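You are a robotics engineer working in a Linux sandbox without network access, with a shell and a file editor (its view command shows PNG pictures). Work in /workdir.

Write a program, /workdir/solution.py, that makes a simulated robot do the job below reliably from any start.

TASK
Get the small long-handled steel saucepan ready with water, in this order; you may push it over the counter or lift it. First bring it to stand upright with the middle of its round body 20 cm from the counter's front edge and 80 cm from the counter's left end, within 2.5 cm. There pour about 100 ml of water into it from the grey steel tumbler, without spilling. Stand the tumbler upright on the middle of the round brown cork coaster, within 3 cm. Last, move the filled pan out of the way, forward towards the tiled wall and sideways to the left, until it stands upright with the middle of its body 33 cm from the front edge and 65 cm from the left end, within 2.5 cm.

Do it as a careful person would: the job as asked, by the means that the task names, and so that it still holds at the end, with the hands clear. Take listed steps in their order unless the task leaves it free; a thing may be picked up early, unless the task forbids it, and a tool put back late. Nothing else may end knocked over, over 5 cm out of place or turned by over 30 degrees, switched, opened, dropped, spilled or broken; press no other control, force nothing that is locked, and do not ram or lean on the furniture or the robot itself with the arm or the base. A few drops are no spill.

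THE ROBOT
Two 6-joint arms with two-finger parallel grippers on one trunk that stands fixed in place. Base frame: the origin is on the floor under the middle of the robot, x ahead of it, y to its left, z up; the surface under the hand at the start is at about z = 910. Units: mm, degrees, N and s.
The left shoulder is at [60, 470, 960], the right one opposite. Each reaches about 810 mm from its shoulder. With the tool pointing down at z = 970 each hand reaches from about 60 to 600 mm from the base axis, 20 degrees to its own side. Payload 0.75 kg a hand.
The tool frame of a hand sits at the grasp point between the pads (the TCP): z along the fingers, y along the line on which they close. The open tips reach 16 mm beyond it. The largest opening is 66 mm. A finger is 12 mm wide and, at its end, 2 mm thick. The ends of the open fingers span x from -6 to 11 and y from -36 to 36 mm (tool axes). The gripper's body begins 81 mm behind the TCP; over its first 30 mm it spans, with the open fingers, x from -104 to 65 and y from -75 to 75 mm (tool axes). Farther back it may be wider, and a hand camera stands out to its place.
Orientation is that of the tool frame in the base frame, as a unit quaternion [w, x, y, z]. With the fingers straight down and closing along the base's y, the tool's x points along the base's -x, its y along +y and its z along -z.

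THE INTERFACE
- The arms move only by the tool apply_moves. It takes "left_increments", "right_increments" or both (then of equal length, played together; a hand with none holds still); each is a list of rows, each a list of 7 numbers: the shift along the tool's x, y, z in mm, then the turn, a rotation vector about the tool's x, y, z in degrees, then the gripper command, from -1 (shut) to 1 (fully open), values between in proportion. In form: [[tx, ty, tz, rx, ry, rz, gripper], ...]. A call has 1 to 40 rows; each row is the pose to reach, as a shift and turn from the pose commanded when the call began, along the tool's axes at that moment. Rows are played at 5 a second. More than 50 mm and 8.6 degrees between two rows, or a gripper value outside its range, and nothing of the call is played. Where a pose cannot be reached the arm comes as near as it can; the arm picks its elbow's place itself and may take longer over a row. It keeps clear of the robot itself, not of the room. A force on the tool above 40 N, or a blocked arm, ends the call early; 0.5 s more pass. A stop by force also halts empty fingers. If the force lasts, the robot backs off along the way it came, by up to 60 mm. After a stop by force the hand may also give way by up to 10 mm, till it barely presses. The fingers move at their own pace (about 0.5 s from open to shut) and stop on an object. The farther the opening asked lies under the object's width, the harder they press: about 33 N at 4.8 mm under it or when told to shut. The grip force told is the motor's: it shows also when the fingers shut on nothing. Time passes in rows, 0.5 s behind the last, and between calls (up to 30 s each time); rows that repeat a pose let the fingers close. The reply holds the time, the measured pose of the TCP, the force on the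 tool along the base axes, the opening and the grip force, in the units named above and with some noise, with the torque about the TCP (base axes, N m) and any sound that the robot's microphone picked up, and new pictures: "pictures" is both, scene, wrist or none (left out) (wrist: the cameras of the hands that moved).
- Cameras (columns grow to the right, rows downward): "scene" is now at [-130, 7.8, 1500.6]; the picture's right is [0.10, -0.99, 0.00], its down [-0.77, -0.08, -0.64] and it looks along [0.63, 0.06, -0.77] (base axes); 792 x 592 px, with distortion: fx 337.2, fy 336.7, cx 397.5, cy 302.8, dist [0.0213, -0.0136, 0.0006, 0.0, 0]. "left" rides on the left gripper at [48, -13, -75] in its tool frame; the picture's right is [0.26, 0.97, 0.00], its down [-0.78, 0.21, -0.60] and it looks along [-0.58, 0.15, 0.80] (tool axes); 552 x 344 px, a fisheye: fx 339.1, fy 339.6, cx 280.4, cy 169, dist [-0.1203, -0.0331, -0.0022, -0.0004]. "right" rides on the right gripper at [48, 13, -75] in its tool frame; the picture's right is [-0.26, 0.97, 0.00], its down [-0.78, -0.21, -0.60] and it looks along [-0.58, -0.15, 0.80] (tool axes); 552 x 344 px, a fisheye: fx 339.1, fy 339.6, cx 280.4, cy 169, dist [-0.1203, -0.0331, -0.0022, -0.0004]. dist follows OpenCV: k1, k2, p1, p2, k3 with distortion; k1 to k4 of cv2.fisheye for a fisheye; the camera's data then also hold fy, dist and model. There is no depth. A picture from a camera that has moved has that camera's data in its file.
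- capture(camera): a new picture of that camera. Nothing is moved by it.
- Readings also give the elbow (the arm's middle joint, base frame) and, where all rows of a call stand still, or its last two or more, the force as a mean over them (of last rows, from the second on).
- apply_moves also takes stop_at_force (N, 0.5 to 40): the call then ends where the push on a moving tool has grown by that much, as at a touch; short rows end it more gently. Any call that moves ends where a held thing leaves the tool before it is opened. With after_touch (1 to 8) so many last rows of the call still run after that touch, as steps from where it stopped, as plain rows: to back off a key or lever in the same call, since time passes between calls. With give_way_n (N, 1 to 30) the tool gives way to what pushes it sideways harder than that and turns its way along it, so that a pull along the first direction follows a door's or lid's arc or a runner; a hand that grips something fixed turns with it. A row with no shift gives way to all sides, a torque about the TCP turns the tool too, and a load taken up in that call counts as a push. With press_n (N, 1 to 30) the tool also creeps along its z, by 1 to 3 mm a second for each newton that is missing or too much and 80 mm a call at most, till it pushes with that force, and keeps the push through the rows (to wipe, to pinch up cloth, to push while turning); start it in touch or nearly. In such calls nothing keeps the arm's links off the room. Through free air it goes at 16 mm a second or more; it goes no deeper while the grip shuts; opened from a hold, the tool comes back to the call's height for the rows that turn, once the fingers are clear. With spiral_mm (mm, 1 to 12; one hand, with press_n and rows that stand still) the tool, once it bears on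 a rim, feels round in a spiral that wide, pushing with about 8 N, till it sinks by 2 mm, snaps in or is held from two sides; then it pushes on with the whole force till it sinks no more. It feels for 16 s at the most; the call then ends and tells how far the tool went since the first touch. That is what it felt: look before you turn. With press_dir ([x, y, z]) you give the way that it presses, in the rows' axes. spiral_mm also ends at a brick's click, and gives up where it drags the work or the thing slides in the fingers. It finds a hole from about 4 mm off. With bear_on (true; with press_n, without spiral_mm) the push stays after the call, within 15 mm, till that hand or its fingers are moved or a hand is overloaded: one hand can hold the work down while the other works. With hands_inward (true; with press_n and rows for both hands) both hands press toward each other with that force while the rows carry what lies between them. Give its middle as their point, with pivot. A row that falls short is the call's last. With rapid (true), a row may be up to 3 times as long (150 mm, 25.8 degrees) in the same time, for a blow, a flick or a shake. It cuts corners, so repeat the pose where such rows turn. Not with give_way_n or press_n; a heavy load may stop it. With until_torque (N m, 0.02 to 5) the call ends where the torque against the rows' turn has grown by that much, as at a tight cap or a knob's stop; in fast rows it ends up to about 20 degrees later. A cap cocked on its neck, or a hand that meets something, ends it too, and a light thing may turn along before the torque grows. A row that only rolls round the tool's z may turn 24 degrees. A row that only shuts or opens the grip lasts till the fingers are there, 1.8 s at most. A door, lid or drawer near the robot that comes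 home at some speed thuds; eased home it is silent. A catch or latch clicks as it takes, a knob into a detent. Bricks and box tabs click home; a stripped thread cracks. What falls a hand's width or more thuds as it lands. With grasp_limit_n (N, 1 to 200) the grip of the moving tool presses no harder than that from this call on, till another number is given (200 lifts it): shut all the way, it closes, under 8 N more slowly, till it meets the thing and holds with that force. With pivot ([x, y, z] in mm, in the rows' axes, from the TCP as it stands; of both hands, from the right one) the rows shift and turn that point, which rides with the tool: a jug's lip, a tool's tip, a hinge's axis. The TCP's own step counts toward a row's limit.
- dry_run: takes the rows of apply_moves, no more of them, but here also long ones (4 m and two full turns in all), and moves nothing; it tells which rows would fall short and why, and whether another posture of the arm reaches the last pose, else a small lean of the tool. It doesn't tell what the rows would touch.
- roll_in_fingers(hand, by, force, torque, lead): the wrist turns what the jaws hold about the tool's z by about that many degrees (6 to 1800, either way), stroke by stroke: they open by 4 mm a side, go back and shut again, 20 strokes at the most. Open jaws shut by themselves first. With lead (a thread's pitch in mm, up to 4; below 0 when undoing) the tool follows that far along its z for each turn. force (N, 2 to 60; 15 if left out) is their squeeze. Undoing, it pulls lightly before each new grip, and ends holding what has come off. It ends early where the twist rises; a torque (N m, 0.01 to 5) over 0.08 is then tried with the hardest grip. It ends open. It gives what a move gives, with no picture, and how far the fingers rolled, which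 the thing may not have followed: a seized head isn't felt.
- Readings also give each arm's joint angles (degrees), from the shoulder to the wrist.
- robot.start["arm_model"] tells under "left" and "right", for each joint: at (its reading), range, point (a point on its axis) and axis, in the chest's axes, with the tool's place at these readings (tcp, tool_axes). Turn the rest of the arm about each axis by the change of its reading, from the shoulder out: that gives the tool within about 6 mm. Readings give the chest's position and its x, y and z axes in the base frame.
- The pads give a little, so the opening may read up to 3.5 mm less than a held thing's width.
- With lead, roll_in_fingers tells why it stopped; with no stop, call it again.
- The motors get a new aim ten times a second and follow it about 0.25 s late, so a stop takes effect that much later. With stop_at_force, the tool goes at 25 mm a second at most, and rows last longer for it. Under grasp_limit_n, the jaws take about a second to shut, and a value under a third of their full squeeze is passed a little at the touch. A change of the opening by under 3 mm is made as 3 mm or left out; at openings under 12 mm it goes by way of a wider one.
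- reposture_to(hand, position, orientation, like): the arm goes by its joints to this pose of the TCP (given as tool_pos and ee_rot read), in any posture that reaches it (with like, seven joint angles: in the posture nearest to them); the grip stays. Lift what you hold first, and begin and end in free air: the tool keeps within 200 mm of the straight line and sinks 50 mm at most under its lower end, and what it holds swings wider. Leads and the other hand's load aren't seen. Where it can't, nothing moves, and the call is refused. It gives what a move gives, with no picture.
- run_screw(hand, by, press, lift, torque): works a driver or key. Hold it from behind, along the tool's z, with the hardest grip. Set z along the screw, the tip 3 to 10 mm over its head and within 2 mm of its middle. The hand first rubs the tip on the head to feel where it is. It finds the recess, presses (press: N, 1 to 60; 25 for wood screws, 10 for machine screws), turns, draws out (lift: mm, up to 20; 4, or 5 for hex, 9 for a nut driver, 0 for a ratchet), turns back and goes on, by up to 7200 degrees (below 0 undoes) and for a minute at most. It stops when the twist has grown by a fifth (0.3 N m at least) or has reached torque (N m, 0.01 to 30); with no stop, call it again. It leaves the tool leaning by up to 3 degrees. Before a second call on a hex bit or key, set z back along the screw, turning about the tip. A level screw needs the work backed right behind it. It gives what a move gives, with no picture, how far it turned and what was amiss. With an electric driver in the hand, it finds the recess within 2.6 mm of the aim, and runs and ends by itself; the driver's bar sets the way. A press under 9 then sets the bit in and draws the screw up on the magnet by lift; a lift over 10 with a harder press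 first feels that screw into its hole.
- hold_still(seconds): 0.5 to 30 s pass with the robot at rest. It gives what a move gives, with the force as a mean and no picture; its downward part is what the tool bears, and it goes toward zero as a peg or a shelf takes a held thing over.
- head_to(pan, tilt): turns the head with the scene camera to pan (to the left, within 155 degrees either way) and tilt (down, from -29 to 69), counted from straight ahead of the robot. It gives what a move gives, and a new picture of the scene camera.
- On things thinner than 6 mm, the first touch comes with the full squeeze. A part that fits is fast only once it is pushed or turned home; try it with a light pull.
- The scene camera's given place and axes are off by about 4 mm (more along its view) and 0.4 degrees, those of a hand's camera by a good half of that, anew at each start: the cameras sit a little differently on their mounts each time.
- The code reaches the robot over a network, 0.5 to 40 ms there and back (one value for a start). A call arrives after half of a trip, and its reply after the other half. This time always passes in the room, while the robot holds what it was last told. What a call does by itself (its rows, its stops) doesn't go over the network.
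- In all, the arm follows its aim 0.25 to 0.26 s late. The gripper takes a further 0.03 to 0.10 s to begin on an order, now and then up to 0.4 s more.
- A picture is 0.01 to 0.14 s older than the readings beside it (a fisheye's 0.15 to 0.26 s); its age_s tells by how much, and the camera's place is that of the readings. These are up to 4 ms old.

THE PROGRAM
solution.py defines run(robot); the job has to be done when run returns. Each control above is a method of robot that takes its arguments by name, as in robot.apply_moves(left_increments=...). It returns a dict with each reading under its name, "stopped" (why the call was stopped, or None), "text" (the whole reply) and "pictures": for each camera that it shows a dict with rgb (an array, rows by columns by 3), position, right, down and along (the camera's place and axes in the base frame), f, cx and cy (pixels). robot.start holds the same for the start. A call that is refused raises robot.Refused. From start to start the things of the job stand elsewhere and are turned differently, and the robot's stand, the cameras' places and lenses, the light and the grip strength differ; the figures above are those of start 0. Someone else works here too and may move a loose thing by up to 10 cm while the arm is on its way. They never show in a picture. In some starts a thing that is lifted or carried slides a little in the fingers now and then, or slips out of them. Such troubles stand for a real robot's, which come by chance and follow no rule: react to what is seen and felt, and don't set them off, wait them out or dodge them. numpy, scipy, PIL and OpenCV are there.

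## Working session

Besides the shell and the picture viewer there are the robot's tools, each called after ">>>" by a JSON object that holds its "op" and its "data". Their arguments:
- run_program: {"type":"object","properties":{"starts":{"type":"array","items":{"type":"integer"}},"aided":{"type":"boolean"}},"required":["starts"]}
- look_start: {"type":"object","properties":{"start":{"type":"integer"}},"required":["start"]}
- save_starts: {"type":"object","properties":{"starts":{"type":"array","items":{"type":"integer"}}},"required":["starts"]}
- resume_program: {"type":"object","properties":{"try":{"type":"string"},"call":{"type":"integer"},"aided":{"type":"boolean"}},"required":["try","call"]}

Start 0 reads:
time_s: 0.0
left_tool_pos: [254.3, 139.8, 1188.9]
left_ee_rot: [-0.003, 0.002, 1.0, 0.003]
left_wrist_force: [-0.8, -0.2, -1.0]
left_torque: [0.0, -0.01, 0.01]
left_opening: 65.9
left_grasp_force: 0.2
left_joint angles: [59.5, 12.7, 0.0, 47.5, 0.1, 120.2, 59.3]
left_elbow: [123.0, 362.9, 1238.9]
right_tool_pos: [300.4, -470.4, 1158.5]
right_ee_rot: [-0.003, 0.002, 1.0, -0.001]
right_wrist_force: [0.6, 1.0, 1.1]
right_torque: [-0.04, -0.02, 0.02]
right_opening: 65.9
right_grasp_force: 0.1
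right_joint angles: [0.0, -19.3, 0.0, 90.8, -0.1, 108.9, 0.2]
right_elbow: [17.1, -470.0, 1263.0]
chest position: [-0.0, -0.3, 960.2]
chest axes: [[1.0, 0.0, 0.0], [0.0, 1.0, 0.0], [0.0, 0.0, 1.0]]
head pan, tilt: [5.8, 50.4]
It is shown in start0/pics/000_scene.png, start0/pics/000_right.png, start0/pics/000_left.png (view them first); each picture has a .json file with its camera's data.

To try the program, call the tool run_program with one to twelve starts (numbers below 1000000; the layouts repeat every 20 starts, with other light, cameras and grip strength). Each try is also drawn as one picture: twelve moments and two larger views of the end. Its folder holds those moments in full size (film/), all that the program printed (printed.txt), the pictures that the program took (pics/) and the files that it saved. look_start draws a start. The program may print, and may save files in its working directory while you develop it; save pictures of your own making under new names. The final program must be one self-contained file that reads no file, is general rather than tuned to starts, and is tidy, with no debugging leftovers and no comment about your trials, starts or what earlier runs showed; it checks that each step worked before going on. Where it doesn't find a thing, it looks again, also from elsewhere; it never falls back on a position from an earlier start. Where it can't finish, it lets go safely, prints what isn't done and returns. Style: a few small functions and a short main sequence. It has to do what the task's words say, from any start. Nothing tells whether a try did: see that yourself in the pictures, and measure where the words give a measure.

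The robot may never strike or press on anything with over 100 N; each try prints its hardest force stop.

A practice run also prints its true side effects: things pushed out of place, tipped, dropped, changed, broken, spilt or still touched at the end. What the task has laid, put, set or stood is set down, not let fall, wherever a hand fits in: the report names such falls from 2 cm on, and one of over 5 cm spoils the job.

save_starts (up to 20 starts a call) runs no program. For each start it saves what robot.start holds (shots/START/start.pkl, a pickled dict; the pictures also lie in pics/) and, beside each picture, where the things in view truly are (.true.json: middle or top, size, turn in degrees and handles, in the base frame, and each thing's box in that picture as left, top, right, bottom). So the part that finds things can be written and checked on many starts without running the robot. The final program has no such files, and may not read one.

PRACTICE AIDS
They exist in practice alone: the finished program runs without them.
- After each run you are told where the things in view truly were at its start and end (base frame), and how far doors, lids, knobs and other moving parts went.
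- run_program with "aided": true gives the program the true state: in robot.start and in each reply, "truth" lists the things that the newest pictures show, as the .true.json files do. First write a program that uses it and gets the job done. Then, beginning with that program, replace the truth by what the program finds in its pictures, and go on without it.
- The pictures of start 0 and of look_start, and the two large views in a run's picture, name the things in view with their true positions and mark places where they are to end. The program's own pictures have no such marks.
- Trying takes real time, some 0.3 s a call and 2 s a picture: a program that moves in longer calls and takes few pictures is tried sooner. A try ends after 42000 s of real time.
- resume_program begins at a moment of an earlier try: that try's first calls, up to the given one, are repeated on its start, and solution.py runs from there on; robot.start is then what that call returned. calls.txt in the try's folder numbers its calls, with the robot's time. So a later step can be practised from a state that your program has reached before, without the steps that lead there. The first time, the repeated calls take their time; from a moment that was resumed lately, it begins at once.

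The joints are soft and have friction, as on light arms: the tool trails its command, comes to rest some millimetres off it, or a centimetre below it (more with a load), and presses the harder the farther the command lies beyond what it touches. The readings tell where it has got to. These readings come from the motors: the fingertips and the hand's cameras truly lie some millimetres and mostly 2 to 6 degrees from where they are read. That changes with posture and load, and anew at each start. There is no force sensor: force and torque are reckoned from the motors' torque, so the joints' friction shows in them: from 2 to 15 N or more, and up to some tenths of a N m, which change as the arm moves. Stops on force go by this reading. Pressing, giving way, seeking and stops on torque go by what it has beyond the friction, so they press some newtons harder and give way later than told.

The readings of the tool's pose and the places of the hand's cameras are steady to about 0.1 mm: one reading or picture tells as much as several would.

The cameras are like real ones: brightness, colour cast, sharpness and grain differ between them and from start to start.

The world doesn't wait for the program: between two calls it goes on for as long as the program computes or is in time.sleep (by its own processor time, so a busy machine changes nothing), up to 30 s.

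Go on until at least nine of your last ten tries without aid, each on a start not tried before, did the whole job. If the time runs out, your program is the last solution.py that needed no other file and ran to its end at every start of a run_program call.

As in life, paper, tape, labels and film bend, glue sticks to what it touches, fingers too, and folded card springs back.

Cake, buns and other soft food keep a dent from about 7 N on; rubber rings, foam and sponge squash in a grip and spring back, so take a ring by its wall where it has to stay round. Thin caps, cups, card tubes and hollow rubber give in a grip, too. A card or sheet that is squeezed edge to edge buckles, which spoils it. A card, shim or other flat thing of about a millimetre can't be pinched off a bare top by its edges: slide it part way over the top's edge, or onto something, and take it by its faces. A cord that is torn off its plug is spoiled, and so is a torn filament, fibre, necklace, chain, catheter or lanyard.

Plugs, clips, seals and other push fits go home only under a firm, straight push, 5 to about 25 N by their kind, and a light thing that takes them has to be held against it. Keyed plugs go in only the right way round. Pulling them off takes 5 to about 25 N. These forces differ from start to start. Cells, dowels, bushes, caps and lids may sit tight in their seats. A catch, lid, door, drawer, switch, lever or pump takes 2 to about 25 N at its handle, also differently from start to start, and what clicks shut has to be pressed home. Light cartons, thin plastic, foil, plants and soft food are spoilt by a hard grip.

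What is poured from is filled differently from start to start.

```bash
cd /workdir; ls -laR . | head -50; cat start0/pics/*.json; nproc; python3 -V; pip list 2>/dev/null | head -50
```

```text
.:
total 16
drwxr-xr-x  4 agent agent 4096 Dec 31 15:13 .
drwxr-xr-x 22 root  root  4096 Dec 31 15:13 ..
drwxr-xr-x  2 agent agent 4096 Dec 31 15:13 pics
drwxr-xr-x  3 agent agent 4096 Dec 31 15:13 start0

./pics:
total 8
drwxr-xr-x 2 agent agent 4096 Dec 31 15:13 .
drwxr-xr-x 4 agent agent 4096 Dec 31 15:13 ..

./start0:
total 12
drwxr-xr-x 3 agent agent 4096 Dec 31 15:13 .
drwxr-xr-x 4 agent agent 4096 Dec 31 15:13 ..
drwxr-xr-x 2 agent agent 4096 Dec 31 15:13 pics

./start0/pics:
total 1092
drwxr-xr-x 2 agent agent   4096 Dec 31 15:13 .
drwxr-xr-x 3 agent agent   4096 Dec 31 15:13 ..
-rw-r--r-- 1 agent agent    275 Jan  1  1970 000_left.json
-rw-r--r-- 1 agent agent 248098 Jan  1  1970 000_left.png
-rw-r--r-- 1 agent agent    278 Jan  1  1970 000_right.json
-rw-r--r-- 1 agent agent 274189 Jan  1  1970 000_right.png
-rw-r--r-- 1 agent agent    269 Jan  1  1970 000_scene.json
-rw-r--r-- 1 agent agent 572149 Jan  1  1970 000_scene.png
{"position": [207.2, 128.2, 1263.6], "right": [-0.2512, 0.9679, 0.0055], "down": [0.7784, 0.1987, 0.5956], "along": [0.5754, 0.1539, -0.8033], "f": 339.1, "cx": 280.4, "cy": 169.0, "fy": 339.6, "dist": [-0.1203, -0.0331, -0.0022, -0.0004], "model": "fisheye", "age_s": 0.178}{"position": [251.9, -458.2, 1233.5], "right": [0.2611, 0.9654, -0.0031], "down": [0.7774, -0.2084, 0.5934], "along": [0.5722, -0.1574, -0.8049], "f": 339.1, "cx": 280.4, "cy": 169.0, "fy": 339.6, "dist": [-0.1203, -0.0331, -0.0022, -0.0004], "model": "fisheye", "age_s": 0.182}{"position": [-130.0, 7.8, 1500.6], "right": [0.1012, -0.9949, 0.0], "down": [-0.7669, -0.078, -0.6371],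 "along": [0.6338, 0.0644, -0.7708], "f": 337.2, "cx": 397.5, "cy": 302.8, "fy": 336.7, "dist": [0.0213, -0.0136, 0.0006, 0.0, 0], "model": "radial", "age_s": 0.097}2
Python 3.13.15
```

View /workdir/start0/pics/000_scene.png

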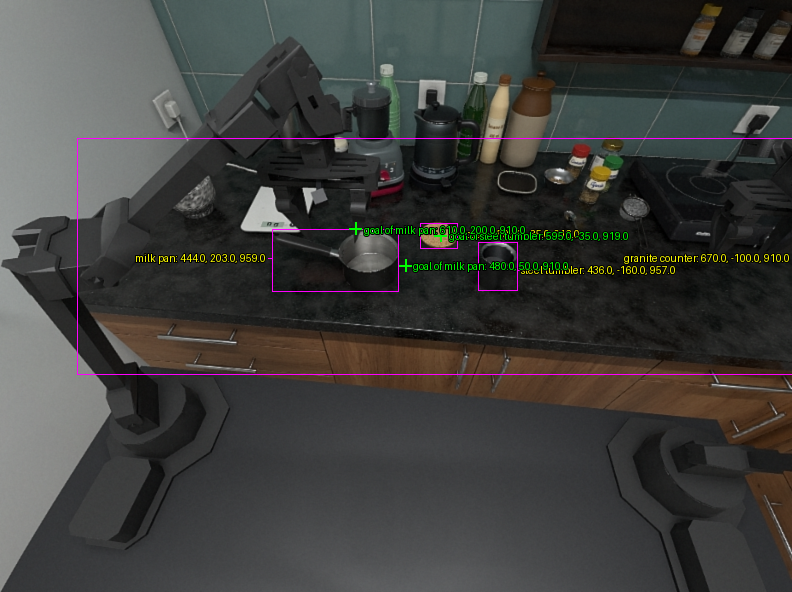

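View /workdir/start0/pics/000_left.png

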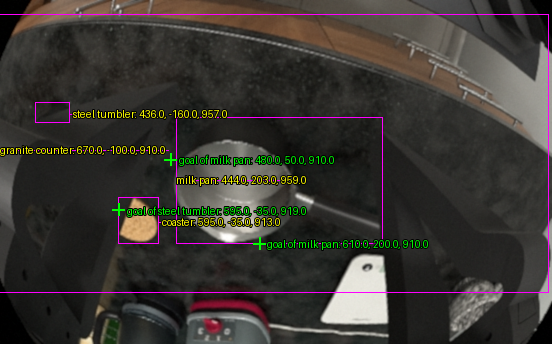

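View /workdir/start0/pics/000_right.png

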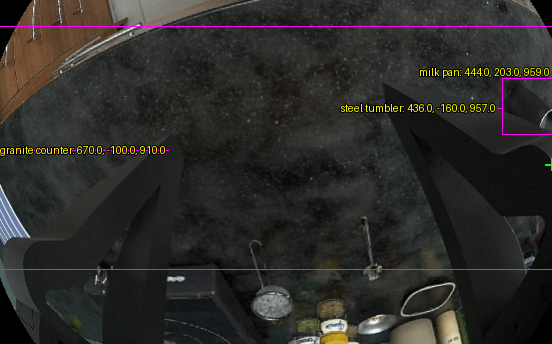

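>>> {"op": "save_starts", "data": {"starts": [0,1,2,3,4,5,6,7,8,9,10,11,12,13,14,15,16,17,18,19]}}

```text
shots/0: start.pkl, pics/000_scene.true.json, pics/000_right.true.json, pics/000_left.true.json
shots/1: start.pkl, pics/000_scene.true.json, pics/000_right.true.json, pics/000_left.true.json
shots/2: start.pkl, pics/000_scene.true.json, pics/000_right.true.json, pics/000_left.true.json
shots/3: start.pkl, pics/000_scene.true.json, pics/000_right.true.json, pics/000_left.true.json
shots/4: start.pkl, pics/000_scene.true.json, pics/000_right.true.json, pics/000_left.true.json
shots/5: start.pkl, pics/000_scene.true.json, pics/000_right.true.json, pics/000_left.true.json
shots/6: start.pkl, pics/000_scene.true.json, pics/000_right.true.json, pics/000_left.true.json
shots/7: start.pkl, pics/000_scene.true.json, pics/000_right.true.json, pics/000_left.true.json
shots/8: start.pkl, pics/000_scene.true.json, pics/000_right.true.json, pics/000_left.true.json
shots/9: start.pkl, pics/000_scene.true.json, pics/000_right.true.json, pics/000_left.true.json
shots/10: start.pkl, pics/000_scene.true.json, pics/000_right.true.json, pics/000_left.true.json
shots/11: start.pkl, pics/000_scene.true.json, pics/000_right.true.json, pics/000_left.true.json
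shots/12: start.pkl, pics/000_scene.true.json, pics/000_right.true.json, pics/000_left.true.json
shots/13: start.pkl, pics/000_scene.true.json, pics/000_right.true.json, pics/000_left.true.json
shots/14: start.pkl, pics/000_scene.true.json, pics/000_right.true.json, pics/000_left.true.json
shots/15: start.pkl, pics/000_scene.true.json, pics/000_right.true.json, pics/000_left.true.json
shots/16: start.pkl, pics/000_scene.true.json, pics/000_right.true.json, pics/000_left.true.json
shots/17: start.pkl, pics/000_scene.true.json, pics/000_right.true.json, pics/000_left.true.json
shots/18: start.pkl, pics/000_scene.true.json, pics/000_right.true.json, pics/000_left.true.json
shots/19: start.pkl, pics/000_scene.true.json, pics/000_right.true.json, pics/000_left.true.json
```

```bash
cd /workdir; ls -R shots | head -30; cat shots/0/pics/*scene*.true.json; python3 -c "
import pickle
d=pickle.load(open('shots/0/start.pkl','rb'))
for k,v in d.items():
    if k!='pictures': print(k,':',v)
for k,v in d['pictures'].items(): print(k,{a:b for a,b in v.items() if a!='rgb'})
import cv2,scipy,numpy;print(cv2.__version__,scipy.__version__,numpy.__version__)
"; free -g
```

```text
shots:
0
1
10
11
12
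13
14
15
16
17
18
19
2
3
4
5
6
7
8
9

shots/0:
pics
start.pkl

shots/0/pics:
000_left.json
000_left.png
000_left.true.json
{"time_s": 0.0, "things": [{"name": "milk pan", "centre": [444.0, 203.0, 959.0], "size": [288.0, 145.0, 98.0], "yaw": 90.0, "tilt": 0, "foot_top_z": [910.0, 1008.0], "handles": [[441.0, 288.0, 986.0]], "box": [272, 229, 398, 291]}, {"name": "granite counter", "top": [670.0, -100.0, 910.0], "size": [1800.0, 740.0], "yaw": -90.0, "box": [77, 138, 818, 374]}, {"name": "steel tumbler", "centre": [436.0, -160.0, 957.0], "size": [76.0, 74.0, 93.0], "yaw": -61.0, "tilt": 0, "foot_top_z": [910.0, 1003.0], "box": [478, 242, 517, 290]}, {"name": "coaster", "centre": [595.0, -35.0, 913.0], "size": [100.0, 100.0, 6.0], "yaw": -2.0, "tilt": 0, "foot_top_z": [910.0, 916.0], "box": [420, 223, 457, 248]}]}stopped : None
text : time_s: 0.0
left_tool_pos: [254.3, 139.8, 1188.9]
left_ee_rot: [-0.003, 0.002, 1.0, 0.003]
left_wrist_force: [-0.8, -0.2, -1.0]
left_torque: [0.0, -0.01, 0.01]
left_opening: 65.9
left_grasp_force: 0.2
left_joint angles: [59.5, 12.7, 0.0, 47.5, 0.1, 120.2, 59.3]
left_elbow: [123.0, 362.9, 1238.9]
right_tool_pos: [300.4, -470.4, 1158.5]
right_ee_rot: [-0.003, 0.002, 1.0, -0.001]
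right_wrist_force: [0.6, 1.0, 1.1]
right_torque: [-0.04, -0.02, 0.02]
right_opening: 65.9
right_grasp_force: 0.1
right_joint angles: [0.0, -19.3, 0.0, 90.8, -0.1, 108.9, 0.2]
right_elbow: [17.1, -470.0, 1263.0]
chest position: [-0.0, -0.3, 960.2]
chest axes: [[1.0, 0.0, 0.0], [0.0, 1.0, 0.0], [0.0, 0.0, 1.0]]
head pan, tilt: [5.8, 50.4]
time_s : 0.0
left_tool_pos : [254.3, 139.8, 1188.9]
left_ee_rot : [-0.003, 0.002, 1.0, 0.003]
left_wrist_force : [-0.8, -0.2, -1.0]
left_torque : [0.0, -0.01, 0.01]
left_opening : 65.9
left_grasp_force : 0.2
left_joint angles : [59.5, 12.7, 0.0, 47.5, 0.1, 120.2, 59.3]
left_elbow : [123.0, 362.9, 1238.9]
right_tool_pos : [300.4, -470.4, 1158.5]
right_ee_rot : [-0.003, 0.002, 1.0, -0.001]
right_wrist_force : [0.6, 1.0, 1.1]
right_torque : [-0.04, -0.02, 0.02]
right_opening : 65.9
right_grasp_force : 0.1
right_joint angles : [0.0, -19.3, 0.0, 90.8, -0.1, 108.9, 0.2]
right_elbow : [17.1, -470.0, 1263.0]
chest position : [-0.0, -0.3, 960.2]
chest axes : [[1.0, 0.0, 0.0], [0.0, 1.0, 0.0], [0.0, 0.0, 1.0]]
head pan, tilt : [5.8, 50.4]
arm_model : {'left': {'at': [59.45, 12.73, 0.0, 47.5, 0.11, 120.2, 59.26], 'range': [[-175.0, 175.0], [-104.0, 70.0], [0.0, 0.0], [2.0, 178.0], [-175.0, 175.0], [-105.0, 126.0], [-175.0, 175.0]], 'point': [[60.0, 470.0, -48.0], [60.0, 470.0, 0.0], [60.0, 470.0, 0.0], [123.1, 363.0, 279.5], [211.4, 213.5, 378.8], [255.5, 138.8, 428.4], [254.9, 139.3, 323.7]], 'axis': [[0.0, 0.0, -1.0], [0.8612, 0.5082, 0.0], [0.0, 0.0, 0.0], [0.8612, 0.5082, 0.0], [-0.4412, 0.7476, -0.4965], [0.8617, 0.5074, -0.0017], [0.0053, -0.0057, 1.0]], 'slides': [False, False, False, False, False, False, False], 'tcp': [254.5, 139.9, 228.7], 'tool_axes': [[-1.0, 0.0036, 0.0045], [0.0036, 1.0, 0.0056], [-0.0045, 0.0057, -1.0]]}, 'right': {'at':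 [0.01, -19.26, 0.0, 90.75, -0.07, 108.92, 0.17], 'range': [[-175.0, 175.0], [-104.0, 70.0], [0.0, 0.0], [2.0, 178.0], [-175.0, 175.0], [-105.0, 126.0], [-175.0, 175.0]], 'point': [[60.0, -470.0, -48.1], [60.0, -470.0, 0.0], [60.0, -470.0, 0.0], [17.2, -470.0, 302.8], [206.9, -470.0, 366.4], [301.7, -470.0, 398.1], [301.0, -470.1, 293.4]], 'axis': [[0.0, 0.0, 1.0], [-0.0001, 1.0, 0.0], [0.0, 0.0, 0.0], [-0.0001, 1.0, 0.0], [0.9483, 0.0001, 0.3175], [0.0003, 1.0, -0.0012], [-0.0071, -0.0012, -1.0]], 'slides': [False, False, False, False, False, False, False], 'tcp': [300.4, -470.2, 198.4], 'tool_axes': [[-1.0, 0.004, 0.0063], [0.004, 1.0, -0.0012], [-0.0063, -0.0012, -1.0]]}}
scene {'position': array([-130. ,    7.8, 1500.6]), 'right': array([ 0.1012, -0.9949,  0.    ]), 'down': array([-0.7669, -0.078 , -0.6371]), 'along': array([ 0.6338,  0.0644, -0.7708]), 'f': 337.2, 'cx': 397.5, 'cy': 302.8, 'fy': 336.7, 'dist': array([ 0.0213, -0.0136,  0.0006,  0.    ,  0.    ]), 'model': 'radial', 'age_s': 0.097}
right {'position': array([ 251.9, -458.2, 1233.5]), 'right': array([ 0.2611,  0.9654, -0.0031]), 'down': array([ 0.7774, -0.2084,  0.5934]), 'along': array([ 0.5722, -0.1574, -0.8049]), 'f': 339.1, 'cx': 280.4, 'cy': 169.0, 'fy': 339.6, 'dist': array([-0.1203, -0.0331, -0.0022, -0.0004]), 'model': 'fisheye', 'age_s': 0.182}
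left {'position': array([ 207.2,  128.2, 1263.6]), 'right': array([-0.2512,  0.9679,  0.0055]), 'down': array([0.7784, 0.1987, 0.5956]), 'along': array([ 0.5754,  0.1539, -0.8033]), 'f': 339.1, 'cx': 280.4, 'cy': 169.0, 'fy': 339.6, 'dist': array([-0.1203, -0.0331, -0.0022, -0.0004]), 'model': 'fisheye', 'age_s': 0.178}
4.12.0 1.16.1 2.3.5
               total        used        free      shared  buff/cache   available
Mem:               3           0           3           0           0           3
Swap:              0           0           0
```

```bash
cd /workdir; python3 -c "
import json,pickle
for s in range(20):
    t=json.load(open(f'shots/{s}/pics/000_scene.true.json'))
    d=pickle.load(open(f'shots/{s}/start.pkl','rb'))
    print(s, d['left_tool_pos'], d['right_tool_pos'], d['head pan, tilt'], d['pictures']['scene']['position'],d['chest position'])
    for th in t['things']:
        print('    ',{k:v for k,v in th.items() if k not in('box','tilt')})
"
python3 -c "
import cv2,numpy as np
for j in range(5):
    ims=[cv2.imread(f'/workdir/shots/{s}/pics/000_scene.png') for s in range(4*j,4*j+4)]
    cv2.imwrite(f'/tmp/m{j}.png',np.vstack([np.hstack(ims[:2]),np.hstack(ims[2:])]))
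"
```

```text
0 [254.3, 139.8, 1188.9] [300.4, -470.4, 1158.5] [5.8, 50.4] [-130.     7.8 1500.6] [-0.0, -0.3, 960.2]
     {'name': 'milk pan', 'centre': [444.0, 203.0, 959.0], 'size': [288.0, 145.0, 98.0], 'yaw': 90.0, 'foot_top_z': [910.0, 1008.0], 'handles': [[441.0, 288.0, 986.0]]}
     {'name': 'granite counter', 'top': [670.0, -100.0, 910.0], 'size': [1800.0, 740.0], 'yaw': -90.0}
     {'name': 'steel tumbler', 'centre': [436.0, -160.0, 957.0], 'size': [76.0, 74.0, 93.0], 'yaw': -61.0, 'foot_top_z': [910.0, 1003.0]}
     {'name': 'coaster', 'centre': [595.0, -35.0, 913.0], 'size': [100.0, 100.0, 6.0], 'yaw': -2.0, 'foot_top_z': [910.0, 916.0]}
1 [255.0, 139.1, 1187.6] [300.6, -470.2, 1158.2] [6.8, 43.0] [-123.8    9.9 1511.1] [-0.1, 0.2, 959.9]
     {'name': 'milk pan', 'centre': [371.0, 202.0, 959.0], 'size': [288.0, 145.0, 98.0], 'yaw': 90.0, 'foot_top_z': [910.0, 1008.0], 'handles': [[368.0, 287.0, 986.0]]}
     {'name': 'granite counter', 'top': [620.0, -50.0, 910.0], 'size': [1800.0, 740.0], 'yaw': -90.0}
     {'name': 'steel tumbler', 'centre': [393.0, -10.0, 957.0], 'size': [76.0, 74.0, 93.0], 'yaw': 166.0, 'foot_top_z': [910.0, 1003.0]}
     {'name': 'coaster', 'centre': [579.0, -166.0, 913.0], 'size': [100.0, 100.0, 6.0], 'yaw': -28.0, 'foot_top_z': [910.0, 916.0]}
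     {'name': 'teaspoon', 'centre': [605.0, -355.0, 918.0], 'size': [149.0, 32.0, 15.0], 'yaw': 6.0, 'foot_top_z': [910.0, 925.0], 'handles': [[584.0, -357.0, 917.0]]}
     {'name': 'tea strainer', 'centre': [635.0, -520.0, 934.0], 'size': [184.0, 65.0, 47.0], 'yaw': -2.0, 'foot_top_z': [910.0, 957.0], 'handles': [[595.0, -519.0, 924.0]]}
2 [301.4, 187.0, 1188.5] [300.2, -470.1, 1158.4] [2.3, 47.9] [-127.4    3.1 1504. ] [0.1, -0.0, 960.1]
     {'name': 'milk pan', 'centre': [372.0, 292.0, 959.0], 'size': [288.0, 145.0, 98.0], 'yaw': 90.0, 'foot_top_z': [910.0, 1008.0], 'handles': [[369.0, 377.0, 986.0]]}
     {'name': 'granite counter', 'top': [620.0, -150.0, 910.0], 'size': [1800.0, 740.0], 'yaw': -90.0}
     {'name': 'steel tumbler', 'centre': [358.0, -249.0, 957.0], 'size': [76.0, 74.0, 93.0], 'yaw': 127.0, 'foot_top_z': [910.0, 1003.0]}
     {'name': 'coaster', 'centre': [640.0, -165.0, 913.0], 'size': [100.0, 100.0, 6.0], 'yaw': 99.0, 'foot_top_z': [910.0, 916.0]}
     {'name': 'kitchen scale tare button', 'centre': [528.0, 309.0, 929.0], 'handles': [[528.0, 309.0, 931.0]], 'moves': 'slides', 'axis': [0.0, 0.0, -1.0], 'now': -0.0, 'shut_open': [0.0, 2.0]}
     {'name': 'teaspoon', 'centre': [605.0, -455.0, 918.0], 'size': [149.0, 32.0, 15.0], 'yaw': 6.0, 'foot_top_z': [910.0, 925.0], 'handles': [[584.0, -457.0, 917.0]]}
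     {'name': 'kitchen scale', 'centre': [610.0, 370.0, 919.0], 'size': [170.0, 220.0, 18.0], 'yaw': -86.0, 'foot_top_z': [910.0, 928.0]}
3 [264.7, 120.1, 1187.3] [265.8, -117.2, 1187.7] [18.3, 58.6] [-141.6   21.7 1490.2] [-0.1, -0.0, 960.0]
     {'name': 'milk pan', 'centre': [363.0, 160.0, 959.0], 'size': [288.0, 145.0, 98.0], 'yaw': 90.0, 'foot_top_z': [910.0, 1008.0], 'handles': [[360.0, 245.0, 986.0]]}
     {'name': 'granite counter', 'top': [620.0, -150.0, 910.0], 'size': [1800.0, 740.0], 'yaw': -90.0}
     {'name': 'steel tumbler', 'centre': [380.0, -168.0, 957.0], 'size': [76.0, 74.0, 93.0], 'yaw': -67.0, 'foot_top_z': [910.0, 1003.0]}
     {'name': 'coaster', 'centre': [623.0, -189.0, 913.0], 'size': [100.0, 100.0, 6.0], 'yaw': 119.0, 'foot_top_z': [910.0, 916.0]}
     {'name': 'kitchen scale tare button', 'centre': [528.0, 309.0, 929.0], 'handles': [[528.0, 309.0, 931.0]], 'moves': 'slides', 'axis': [0.0, 0.0, -1.0], 'now': -0.0, 'shut_open': [0.0, 2.0]}
4 [261.8, 125.2, 1188.4] [301.0, -470.2, 1158.7] [5.1, 46.4] [-126.3    7.2 1506.2] [0.1, -0.1, 960.0]
     {'name': 'milk pan', 'centre': [331.0, 230.0, 959.0], 'size': [288.0, 145.0, 98.0], 'yaw': 90.0, 'foot_top_z': [910.0, 1008.0], 'handles': [[328.0, 315.0, 986.0]]}
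     {'name': 'granite counter', 'top': [620.0, -50.0, 910.0], 'size': [1800.0, 740.0], 'yaw': -90.0}
     {'name': 'steel tumbler', 'centre': [409.0, -177.0, 957.0], 'size': [76.0, 74.0, 93.0], 'yaw': 141.0, 'foot_top_z': [910.0, 1003.0]}
     {'name': 'coaster', 'centre': [664.0, -121.0, 913.0], 'size': [100.0, 100.0, 6.0], 'yaw': 99.0, 'foot_top_z': [910.0, 916.0]}
     {'name': 'teaspoon', 'centre': [605.0, -355.0, 918.0], 'size': [149.0, 32.0, 15.0], 'yaw': 6.0, 'foot_top_z': [910.0, 925.0], 'handles': [[584.0, -357.0, 917.0]]}
     {'name': 'tea strainer', 'centre': [635.0, -520.0, 934.0], 'size': [184.0, 65.0, 47.0], 'yaw': -2.0, 'foot_top_z': [910.0, 957.0], 'handles': [[595.0, -519.0, 924.0]]}
5 [265.3, 119.5, 1187.7] [300.5, -470.5, 1158.2] [-4.4, 44.3] [-124.5   -6.3 1509.2] [-0.2, 0.0, 960.0]
     {'name': 'milk pan', 'centre': [550.0, 170.0, 959.0], 'size': [288.0, 145.0, 98.0], 'yaw': 90.0, 'foot_top_z': [910.0, 1008.0], 'handles': [[547.0, 255.0, 986.0]]}
     {'name': 'granite counter', 'top': [670.0, -100.0, 910.0], 'size': [1800.0, 740.0], 'yaw': -90.0}
     {'name': 'steel tumbler', 'centre': [486.0, -269.0, 957.0], 'size': [76.0, 74.0, 93.0], 'yaw': -37.0, 'foot_top_z': [910.0, 1003.0]}
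     {'name': 'coaster', 'centre': [716.0, -111.0, 913.0], 'size': [100.0, 100.0, 6.0], 'yaw': 75.0, 'foot_top_z': [910.0, 916.0]}
6 [300.5, 470.1, 1186.8] [252.9, -142.2, 1188.4] [11.1, 47.5] [-128.4   15.4 1504.7] [-0.0, -0.1, 960.2]
     {'name': 'milk pan', 'centre': [430.0, 194.0, 959.0], 'size': [288.0, 145.0, 98.0], 'yaw': 90.0, 'foot_top_z': [910.0, 1008.0], 'handles': [[427.0, 279.0, 986.0]]}
     {'name': 'granite counter', 'top': [670.0, -200.0, 910.0], 'size': [1800.0, 740.0], 'yaw': -90.0}
     {'name': 'steel tumbler', 'centre': [387.0, -247.0, 957.0], 'size': [76.0, 74.0, 93.0], 'yaw': 158.0, 'foot_top_z': [910.0, 1003.0]}
     {'name': 'coaster', 'centre': [716.0, -258.0, 913.0], 'size': [100.0, 100.0, 6.0], 'yaw': -152.0, 'foot_top_z': [910.0, 916.0]}
     {'name': 'mortar', 'centre': [640.0, 560.0, 955.0], 'size': [130.0, 127.0, 90.0], 'yaw': -90.0, 'foot_top_z': [910.0, 1000.0]}
     {'name': 'kitchen scale tare button', 'centre': [578.0, 259.0, 929.0], 'handles': [[578.0, 259.0, 931.0]], 'moves': 'slides', 'axis': [0.0, 0.0, -1.0], 'now': -0.0, 'shut_open': [0.0, 2.0]}
7 [311.6, 279.4, 1189.2] [300.8, -469.7, 1158.2] [15.7, 41.5] [-125.4   23.  1513.2] [-0.0, 0.2, 959.9]
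     {'name': 'milk pan', 'centre': [432.0, 365.0, 959.0], 'size': [288.0, 145.0, 98.0], 'yaw': 90.0, 'foot_top_z': [910.0, 1008.0], 'handles': [[429.0, 450.0, 986.0]]}
     {'name': 'granite counter', 'top': [670.0, 0.0, 910.0], 'size': [1800.0, 740.0], 'yaw': -90.0}
     {'name': 'steel tumbler', 'centre': [505.0, -160.0, 957.0], 'size': [76.0, 74.0, 93.0], 'yaw': 30.0, 'foot_top_z': [910.0, 1003.0]}
     {'name': 'coaster', 'centre': [634.0, -130.0, 913.0], 'size': [100.0, 100.0, 6.0], 'yaw': -167.0, 'foot_top_z': [910.0, 916.0]}
     {'name': 'kitchen scale tare button', 'centre': [578.0, 459.0, 929.0], 'handles': [[578.0, 459.0, 931.0]], 'moves': 'slides', 'axis': [0.0, 0.0, -1.0], 'now': -0.0, 'shut_open': [0.0, 2.0]}
8 [302.4, 185.9, 1187.6] [300.4, -470.2, 1158.2] [0.8, 45.2] [-1.2500e+02  1.2000e+00  1.5079e+03] [-0.2, 0.1, 960.0]
     {'name': 'milk pan', 'centre': [389.0, 220.0, 959.0], 'size': [288.0, 145.0, 98.0], 'yaw': 90.0, 'foot_top_z': [910.0, 1008.0], 'handles': [[386.0, 305.0, 986.0]]}
     {'name': 'granite counter', 'top': [620.0, -150.0, 910.0], 'size': [1800.0, 740.0], 'yaw': -90.0}
     {'name': 'steel tumbler', 'centre': [458.0, -72.0, 957.0], 'size': [76.0, 74.0, 93.0], 'yaw': -48.0, 'foot_top_z': [910.0, 1003.0]}
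     {'name': 'coaster', 'centre': [565.0, -240.0, 913.0], 'size': [100.0, 100.0, 6.0], 'yaw': -146.0, 'foot_top_z': [910.0, 916.0]}
     {'name': 'kitchen scale tare button', 'centre': [528.0, 309.0, 929.0], 'handles': [[528.0, 309.0, 931.0]], 'moves': 'slides', 'axis': [0.0, 0.0, -1.0], 'now': -0.0, 'shut_open': [0.0, 2.0]}
     {'name': 'teaspoon', 'centre': [605.0, -455.0, 918.0], 'size': [149.0, 32.0, 15.0], 'yaw': 6.0, 'foot_top_z': [910.0, 925.0], 'handles': [[584.0, -457.0, 917.0]]}
     {'name': 'kitchen scale', 'centre': [610.0, 370.0, 919.0], 'size': [170.0, 220.0, 18.0], 'yaw': -86.0, 'foot_top_z': [910.0, 928.0]}
9 [301.0, 470.5, 1185.1] [285.8, -209.9, 1188.6] [9.0, 44.3] [-125.3   13.  1509.1] [0.0, 0.1, 960.0]
     {'name': 'milk pan', 'centre': [347.0, 181.0, 959.0], 'size': [288.0, 145.0, 98.0], 'yaw': 90.0, 'foot_top_z': [910.0, 1008.0], 'handles': [[344.0, 266.0, 986.0]]}
     {'name': 'granite counter', 'top': [620.0, -250.0, 910.0], 'size': [1800.0, 740.0], 'yaw': -90.0}
     {'name': 'steel tumbler', 'centre': [437.0, -335.0, 957.0], 'size': [76.0, 74.0, 93.0], 'yaw': 70.0, 'foot_top_z': [910.0, 1003.0]}
     {'name': 'coaster', 'centre': [618.0, -225.0, 913.0], 'size': [100.0, 100.0, 6.0], 'yaw': 167.0, 'foot_top_z': [910.0, 916.0]}
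     {'name': 'mortar', 'centre': [590.0, 510.0, 955.0], 'size': [130.0, 127.0, 90.0], 'yaw': -90.0, 'foot_top_z': [910.0, 1000.0]}
     {'name': 'kitchen scale tare button', 'centre': [528.0, 209.0, 929.0], 'handles': [[528.0, 209.0, 931.0]], 'moves': 'slides', 'axis': [0.0, 0.0, -1.0], 'now': -0.0, 'shut_open': [0.0, 2.0]}
     {'name': 'pestle', 'centre': [610.0, 625.0, 929.0], 'size': [151.0, 39.0, 39.0], 'yaw': -2.0, 'foot_top_z': [910.0, 949.0], 'handles': [[580.0, 626.0, 926.0]]}
     {'name': 'top drawer', 'centre': [472.0, 390.0, 779.0], 'handles': [[227.0, 390.0, 797.0]], 'moves': 'slides', 'axis': [-1.0, 0.0, 0.0], 'now': 0.0, 'shut_open': [0.0, 475.0]}
10 [300.9, 469.9, 1188.1] [296.8, -193.8, 1189.0] [2.4, 53.7] [-132.8    3.1 1496.3] [0.2, 0.1, 960.0]
     {'name': 'milk pan', 'centre': [345.0, 213.0, 959.0], 'size': [288.0, 145.0, 98.0], 'yaw': 90.0, 'foot_top_z': [910.0, 1008.0], 'handles': [[342.0, 298.0, 986.0]]}
     {'name': 'granite counter', 'top': [670.0, -200.0, 910.0], 'size': [1800.0, 740.0], 'yaw': -90.0}
     {'name': 'steel tumbler', 'centre': [495.0, -350.0, 957.0], 'size': [76.0, 74.0, 93.0], 'yaw': 103.0, 'foot_top_z': [910.0, 1003.0]}
     {'name': 'coaster', 'centre': [505.0, -237.0, 913.0], 'size': [100.0, 100.0, 6.0], 'yaw': -86.0, 'foot_top_z': [910.0, 916.0]}
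     {'name': 'mortar', 'centre': [640.0, 560.0, 955.0], 'size': [130.0, 127.0, 90.0], 'yaw': -90.0, 'foot_top_z': [910.0, 1000.0]}
     {'name': 'kitchen scale tare button', 'centre': [578.0, 259.0, 929.0], 'handles': [[578.0, 259.0, 931.0]], 'moves': 'slides', 'axis': [0.0, 0.0, -1.0], 'now': -0.0, 'shut_open': [0.0, 2.0]}
11 [300.6, 469.7, 1183.8] [306.4, -177.9, 1188.0] [10.3, 46.0] [-127.    14.6 1506.7] [-0.1, -0.1, 960.1]
     {'name': 'milk pan', 'centre': [308.0, 189.0, 959.0], 'size': [288.0, 145.0, 98.0], 'yaw': 90.0, 'foot_top_z': [910.0, 1008.0], 'handles': [[305.0, 274.0, 986.0]]}
     {'name': 'granite counter', 'top': [620.0, -250.0, 910.0], 'size': [1800.0, 740.0], 'yaw': -90.0}
     {'name': 'steel tumbler', 'centre': [404.0, -365.0, 957.0], 'size': [76.0, 74.0, 93.0], 'yaw': 105.0, 'foot_top_z': [910.0, 1003.0]}
     {'name': 'coaster', 'centre': [639.0, -232.0, 913.0], 'size': [100.0, 100.0, 6.0], 'yaw': -100.0, 'foot_top_z': [910.0, 916.0]}
     {'name': 'mortar', 'centre': [590.0, 510.0, 955.0], 'size': [130.0, 127.0, 90.0], 'yaw': -90.0, 'foot_top_z': [910.0, 1000.0]}
     {'name': 'kitchen scale tare button', 'centre': [528.0, 209.0, 929.0], 'handles': [[528.0, 209.0, 931.0]], 'moves': 'slides', 'axis': [0.0, 0.0, -1.0], 'now': -0.0, 'shut_open': [0.0, 2.0]}
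     {'name': 'pestle', 'centre': [610.0, 625.0, 929.0], 'size': [151.0, 39.0, 39.0], 'yaw': -2.0, 'foot_top_z': [910.0, 949.0], 'handles': [[580.0, 626.0, 926.0]]}
     {'name': 'top drawer', 'centre': [472.0, 390.0, 779.0], 'handles': [[227.0, 390.0, 797.0]], 'moves': 'slides', 'axis': [-1.0, 0.0, 0.0], 'now': 0.0, 'shut_open': [0.0, 475.0]}
12 [261.4, 126.8, 1187.6] [265.1, -119.1, 1187.7] [8.7, 42.0] [-123.5   12.8 1512.5] [-0.2, -0.1, 960.0]
     {'name': 'milk pan', 'centre': [299.0, 255.0, 959.0], 'size': [288.0, 145.0, 98.0], 'yaw': 90.0, 'foot_top_z': [910.0, 1008.0], 'handles': [[295.0, 340.0, 986.0]]}
     {'name': 'granite counter', 'top': [620.0, -150.0, 910.0], 'size': [1800.0, 740.0], 'yaw': -90.0}
     {'name': 'steel tumbler', 'centre': [490.0, -239.0, 957.0], 'size': [76.0, 74.0, 93.0], 'yaw': 81.0, 'foot_top_z': [910.0, 1003.0]}
     {'name': 'coaster', 'centre': [635.0, -244.0, 913.0], 'size': [100.0, 100.0, 6.0], 'yaw': 166.0, 'foot_top_z': [910.0, 916.0]}
     {'name': 'kitchen scale tare button', 'centre': [528.0, 309.0, 929.0], 'handles': [[528.0, 309.0, 931.0]], 'moves': 'slides', 'axis': [0.0, 0.0, -1.0], 'now': -0.0, 'shut_open': [0.0, 2.0]}
13 [300.4, 470.3, 1183.3] [252.6, -143.0, 1188.1] [11.9, 49.2] [-130.1   16.2 1502.3] [0.2, 0.1, 960.0]
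     {'name': 'milk pan', 'centre': [440.0, 95.0, 959.0], 'size': [288.0, 145.0, 98.0], 'yaw': 90.0, 'foot_top_z': [910.0, 1008.0], 'handles': [[437.0, 180.0, 986.0]]}
     {'name': 'granite counter', 'top': [720.0, -250.0, 910.0], 'size': [1800.0, 740.0], 'yaw': -90.0}
     {'name': 'steel tumbler', 'centre': [426.0, -209.0, 957.0], 'size': [76.0, 74.0, 93.0], 'yaw': -157.0, 'foot_top_z': [910.0, 1003.0]}
     {'name': 'coaster', 'centre': [760.0, -234.0, 913.0], 'size': [100.0, 100.0, 6.0], 'yaw': -36.0, 'foot_top_z': [910.0, 916.0]}
14 [300.9, 469.6, 1184.1] [299.1, -189.8, 1187.9] [17.5, 51.4] [-134.1   23.1 1499.3] [-0.1, -0.0, 960.1]
     {'name': 'milk pan', 'centre': [385.0, 142.0, 959.0], 'size': [288.0, 145.0, 98.0], 'yaw': 90.0, 'foot_top_z': [910.0, 1008.0], 'handles': [[382.0, 227.0, 986.0]]}
     {'name': 'granite counter', 'top': [620.0, -250.0, 910.0], 'size': [1800.0, 740.0], 'yaw': -90.0}
     {'name': 'steel tumbler', 'centre': [445.0, -251.0, 957.0], 'size': [76.0, 74.0, 93.0], 'yaw': -111.0, 'foot_top_z': [910.0, 1003.0]}
     {'name': 'coaster', 'centre': [636.0, -248.0, 913.0], 'size': [100.0, 100.0, 6.0], 'yaw': -59.0, 'foot_top_z': [910.0, 916.0]}
     {'name': 'mortar', 'centre': [590.0, 510.0, 955.0], 'size': [130.0, 127.0, 90.0], 'yaw': -90.0, 'foot_top_z': [910.0, 1000.0]}
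     {'name': 'kitchen scale tare button', 'centre': [528.0, 209.0, 929.0], 'handles': [[528.0, 209.0, 931.0]], 'moves': 'slides', 'axis': [0.0, 0.0, -1.0], 'now': -0.0, 'shut_open': [0.0, 2.0]}
     {'name': 'pestle', 'centre': [610.0, 625.0, 929.0], 'size': [151.0, 39.0, 39.0], 'yaw': -2.0, 'foot_top_z': [910.0, 949.0], 'handles': [[580.0, 626.0, 926.0]]}
     {'name': 'top drawer', 'centre': [472.0, 390.0, 779.0], 'handles': [[227.0, 390.0, 797.0]], 'moves': 'slides', 'axis': [-1.0, 0.0, 0.0], 'now': 0.0, 'shut_open': [0.0, 475.0]}
15 [269.1, 231.2, 1188.4] [300.6, -470.0, 1158.5] [18.9, 41.6] [-126.8   27.5 1513.1] [-0.1, -0.1, 959.9]
     {'name': 'milk pan', 'centre': [408.0, 307.0, 959.0], 'size': [288.0, 145.0, 98.0], 'yaw': 90.0, 'foot_top_z': [910.0, 1008.0], 'handles': [[405.0, 392.0, 986.0]]}
     {'name': 'granite counter', 'top': [620.0, -100.0, 910.0], 'size': [1800.0, 740.0], 'yaw': -90.0}
     {'name': 'steel tumbler', 'centre': [316.0, -100.0, 957.0], 'size': [76.0, 74.0, 93.0], 'yaw': -37.0, 'foot_top_z': [910.0, 1003.0]}
     {'name': 'coaster', 'centre': [573.0, -20.0, 913.0], 'size': [100.0, 100.0, 6.0], 'yaw': 157.0, 'foot_top_z': [910.0, 916.0]}
     {'name': 'kitchen scale tare button', 'centre': [528.0, 359.0, 929.0], 'handles': [[528.0, 359.0, 931.0]], 'moves': 'slides', 'axis': [0.0, 0.0, -1.0], 'now': -0.0, 'shut_open': [0.0, 2.0]}
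     {'name': 'teaspoon', 'centre': [605.0, -405.0, 918.0], 'size': [149.0, 32.0, 15.0], 'yaw': 6.0, 'foot_top_z': [910.0, 925.0], 'handles': [[584.0, -407.0, 917.0]]}
     {'name': 'tea strainer', 'centre': [635.0, -570.0, 934.0], 'size': [184.0, 65.0, 47.0], 'yaw': -2.0, 'foot_top_z': [910.0, 957.0], 'handles': [[595.0, -569.0, 924.0]]}
16 [300.8, 469.6, 1184.4] [304.9, -181.5, 1188.7] [12.6, 55.4] [-136.4   15.7 1494.1] [-0.0, 0.0, 960.0]
     {'name': 'milk pan', 'centre': [308.0, 167.0, 959.0], 'size': [288.0, 145.0, 98.0], 'yaw': 90.0, 'foot_top_z': [910.0, 1008.0], 'handles': [[305.0, 252.0, 986.0]]}
     {'name': 'granite counter', 'top': [620.0, -250.0, 910.0], 'size': [1800.0, 740.0], 'yaw': -90.0}
     {'name': 'steel tumbler', 'centre': [406.0, -225.0, 957.0], 'size': [76.0, 74.0, 93.0], 'yaw': 85.0, 'foot_top_z': [910.0, 1003.0]}
     {'name': 'coaster', 'centre': [612.0, -389.0, 913.0], 'size': [100.0, 100.0, 6.0], 'yaw': 159.0, 'foot_top_z': [910.0, 916.0]}
     {'name': 'mortar', 'centre': [590.0, 510.0, 955.0], 'size': [130.0, 127.0, 90.0], 'yaw': -90.0, 'foot_top_z': [910.0, 1000.0]}
     {'name': 'kitchen scale tare button', 'centre': [528.0, 209.0, 929.0], 'handles': [[528.0, 209.0, 931.0]], 'moves': 'slides', 'axis': [0.0, 0.0, -1.0], 'now': -0.0, 'shut_open': [0.0, 2.0]}
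     {'name': 'pestle', 'centre': [610.0, 625.0, 929.0], 'size': [151.0, 39.0, 39.0], 'yaw': -2.0, 'foot_top_z': [910.0, 949.0], 'handles': [[580.0, 626.0, 926.0]]}
     {'name': 'top drawer', 'centre': [472.0, 390.0, 779.0], 'handles': [[227.0, 390.0, 797.0]], 'moves': 'slides', 'axis': [-1.0, 0.0, 0.0], 'now': 0.0, 'shut_open': [0.0, 475.0]}
17 [281.3, 215.4, 1188.2] [300.8, -470.1, 1158.5] [19.5, 50.4] [-134.    25.9 1500.6] [-0.3, 0.1, 959.9]
     {'name': 'milk pan', 'centre': [358.0, 253.0, 959.0], 'size': [288.0, 145.0, 98.0], 'yaw': 90.0, 'foot_top_z': [910.0, 1008.0], 'handles': [[355.0, 338.0, 986.0]]}
     {'name': 'granite counter', 'top': [620.0, 0.0, 910.0], 'size': [1800.0, 740.0], 'yaw': -90.0}
     {'name': 'steel tumbler', 'centre': [352.0, 8.0, 957.0], 'size': [76.0, 74.0, 93.0], 'yaw': -176.0, 'foot_top_z': [910.0, 1003.0]}
     {'name': 'coaster', 'centre': [652.0, -100.0, 913.0], 'size': [100.0, 100.0, 6.0], 'yaw': -8.0, 'foot_top_z': [910.0, 916.0]}
     {'name': 'tea strainer', 'centre': [635.0, -470.0, 934.0], 'size': [184.0, 65.0, 47.0], 'yaw': -2.0, 'foot_top_z': [910.0, 957.0], 'handles': [[595.0, -469.0, 924.0]]}
     {'name': 'kitchen scale tare button', 'centre': [528.0, 459.0, 929.0], 'handles': [[528.0, 459.0, 931.0]], 'moves': 'slides', 'axis': [0.0, 0.0, -1.0], 'now': -0.0, 'shut_open': [0.0, 2.0]}
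     {'name': 'teaspoon', 'centre': [605.0, -305.0, 918.0], 'size': [149.0, 32.0, 15.0], 'yaw': 6.0, 'foot_top_z': [910.0, 925.0], 'handles': [[584.0, -307.0, 917.0]]}
18 [265.5, 234.7, 1215.1] [300.8, -470.4, 1158.4] [9.2, 37.3] [-120.5   14.  1519.5] [0.1, 0.0, 959.9]
     {'name': 'milk pan', 'centre': [424.0, 447.0, 959.0], 'size': [288.0, 145.0, 98.0], 'yaw': 90.0, 'foot_top_z': [910.0, 1008.0], 'handles': [[421.0, 532.0, 986.0]]}
     {'name': 'granite counter', 'top': [670.0, 0.0, 910.0], 'size': [1800.0, 740.0], 'yaw': -90.0}
     {'name': 'steel tumbler', 'centre': [567.0, -136.0, 957.0], 'size': [76.0, 74.0, 93.0], 'yaw': 135.0, 'foot_top_z': [910.0, 1003.0]}
     {'name': 'coaster', 'centre': [555.0, 6.0, 913.0], 'size': [100.0, 100.0, 6.0], 'yaw': -88.0, 'foot_top_z': [910.0, 916.0]}
19 [300.7, 470.2, 1184.9] [252.9, -141.6, 1188.3] [-3.6, 49.0] [-128.5   -4.9 1502.5] [-0.1, 0.0, 959.9]
     {'name': 'milk pan', 'centre': [450.0, 162.0, 959.0], 'size': [288.0, 145.0, 98.0], 'yaw': 90.0, 'foot_top_z': [910.0, 1008.0], 'handles': [[447.0, 247.0, 986.0]]}
     {'name': 'granite counter', 'top': [720.0, -250.0, 910.0], 'size': [1800.0, 740.0], 'yaw': -90.0}
     {'name': 'steel tumbler', 'centre': [509.0, -277.0, 957.0], 'size': [76.0, 74.0, 93.0], 'yaw': -14.0, 'foot_top_z': [910.0, 1003.0]}
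     {'name': 'coaster', 'centre': [705.0, -291.0, 913.0], 'size': [100.0, 100.0, 6.0], 'yaw': -125.0, 'foot_top_z': [910.0, 916.0]}
```

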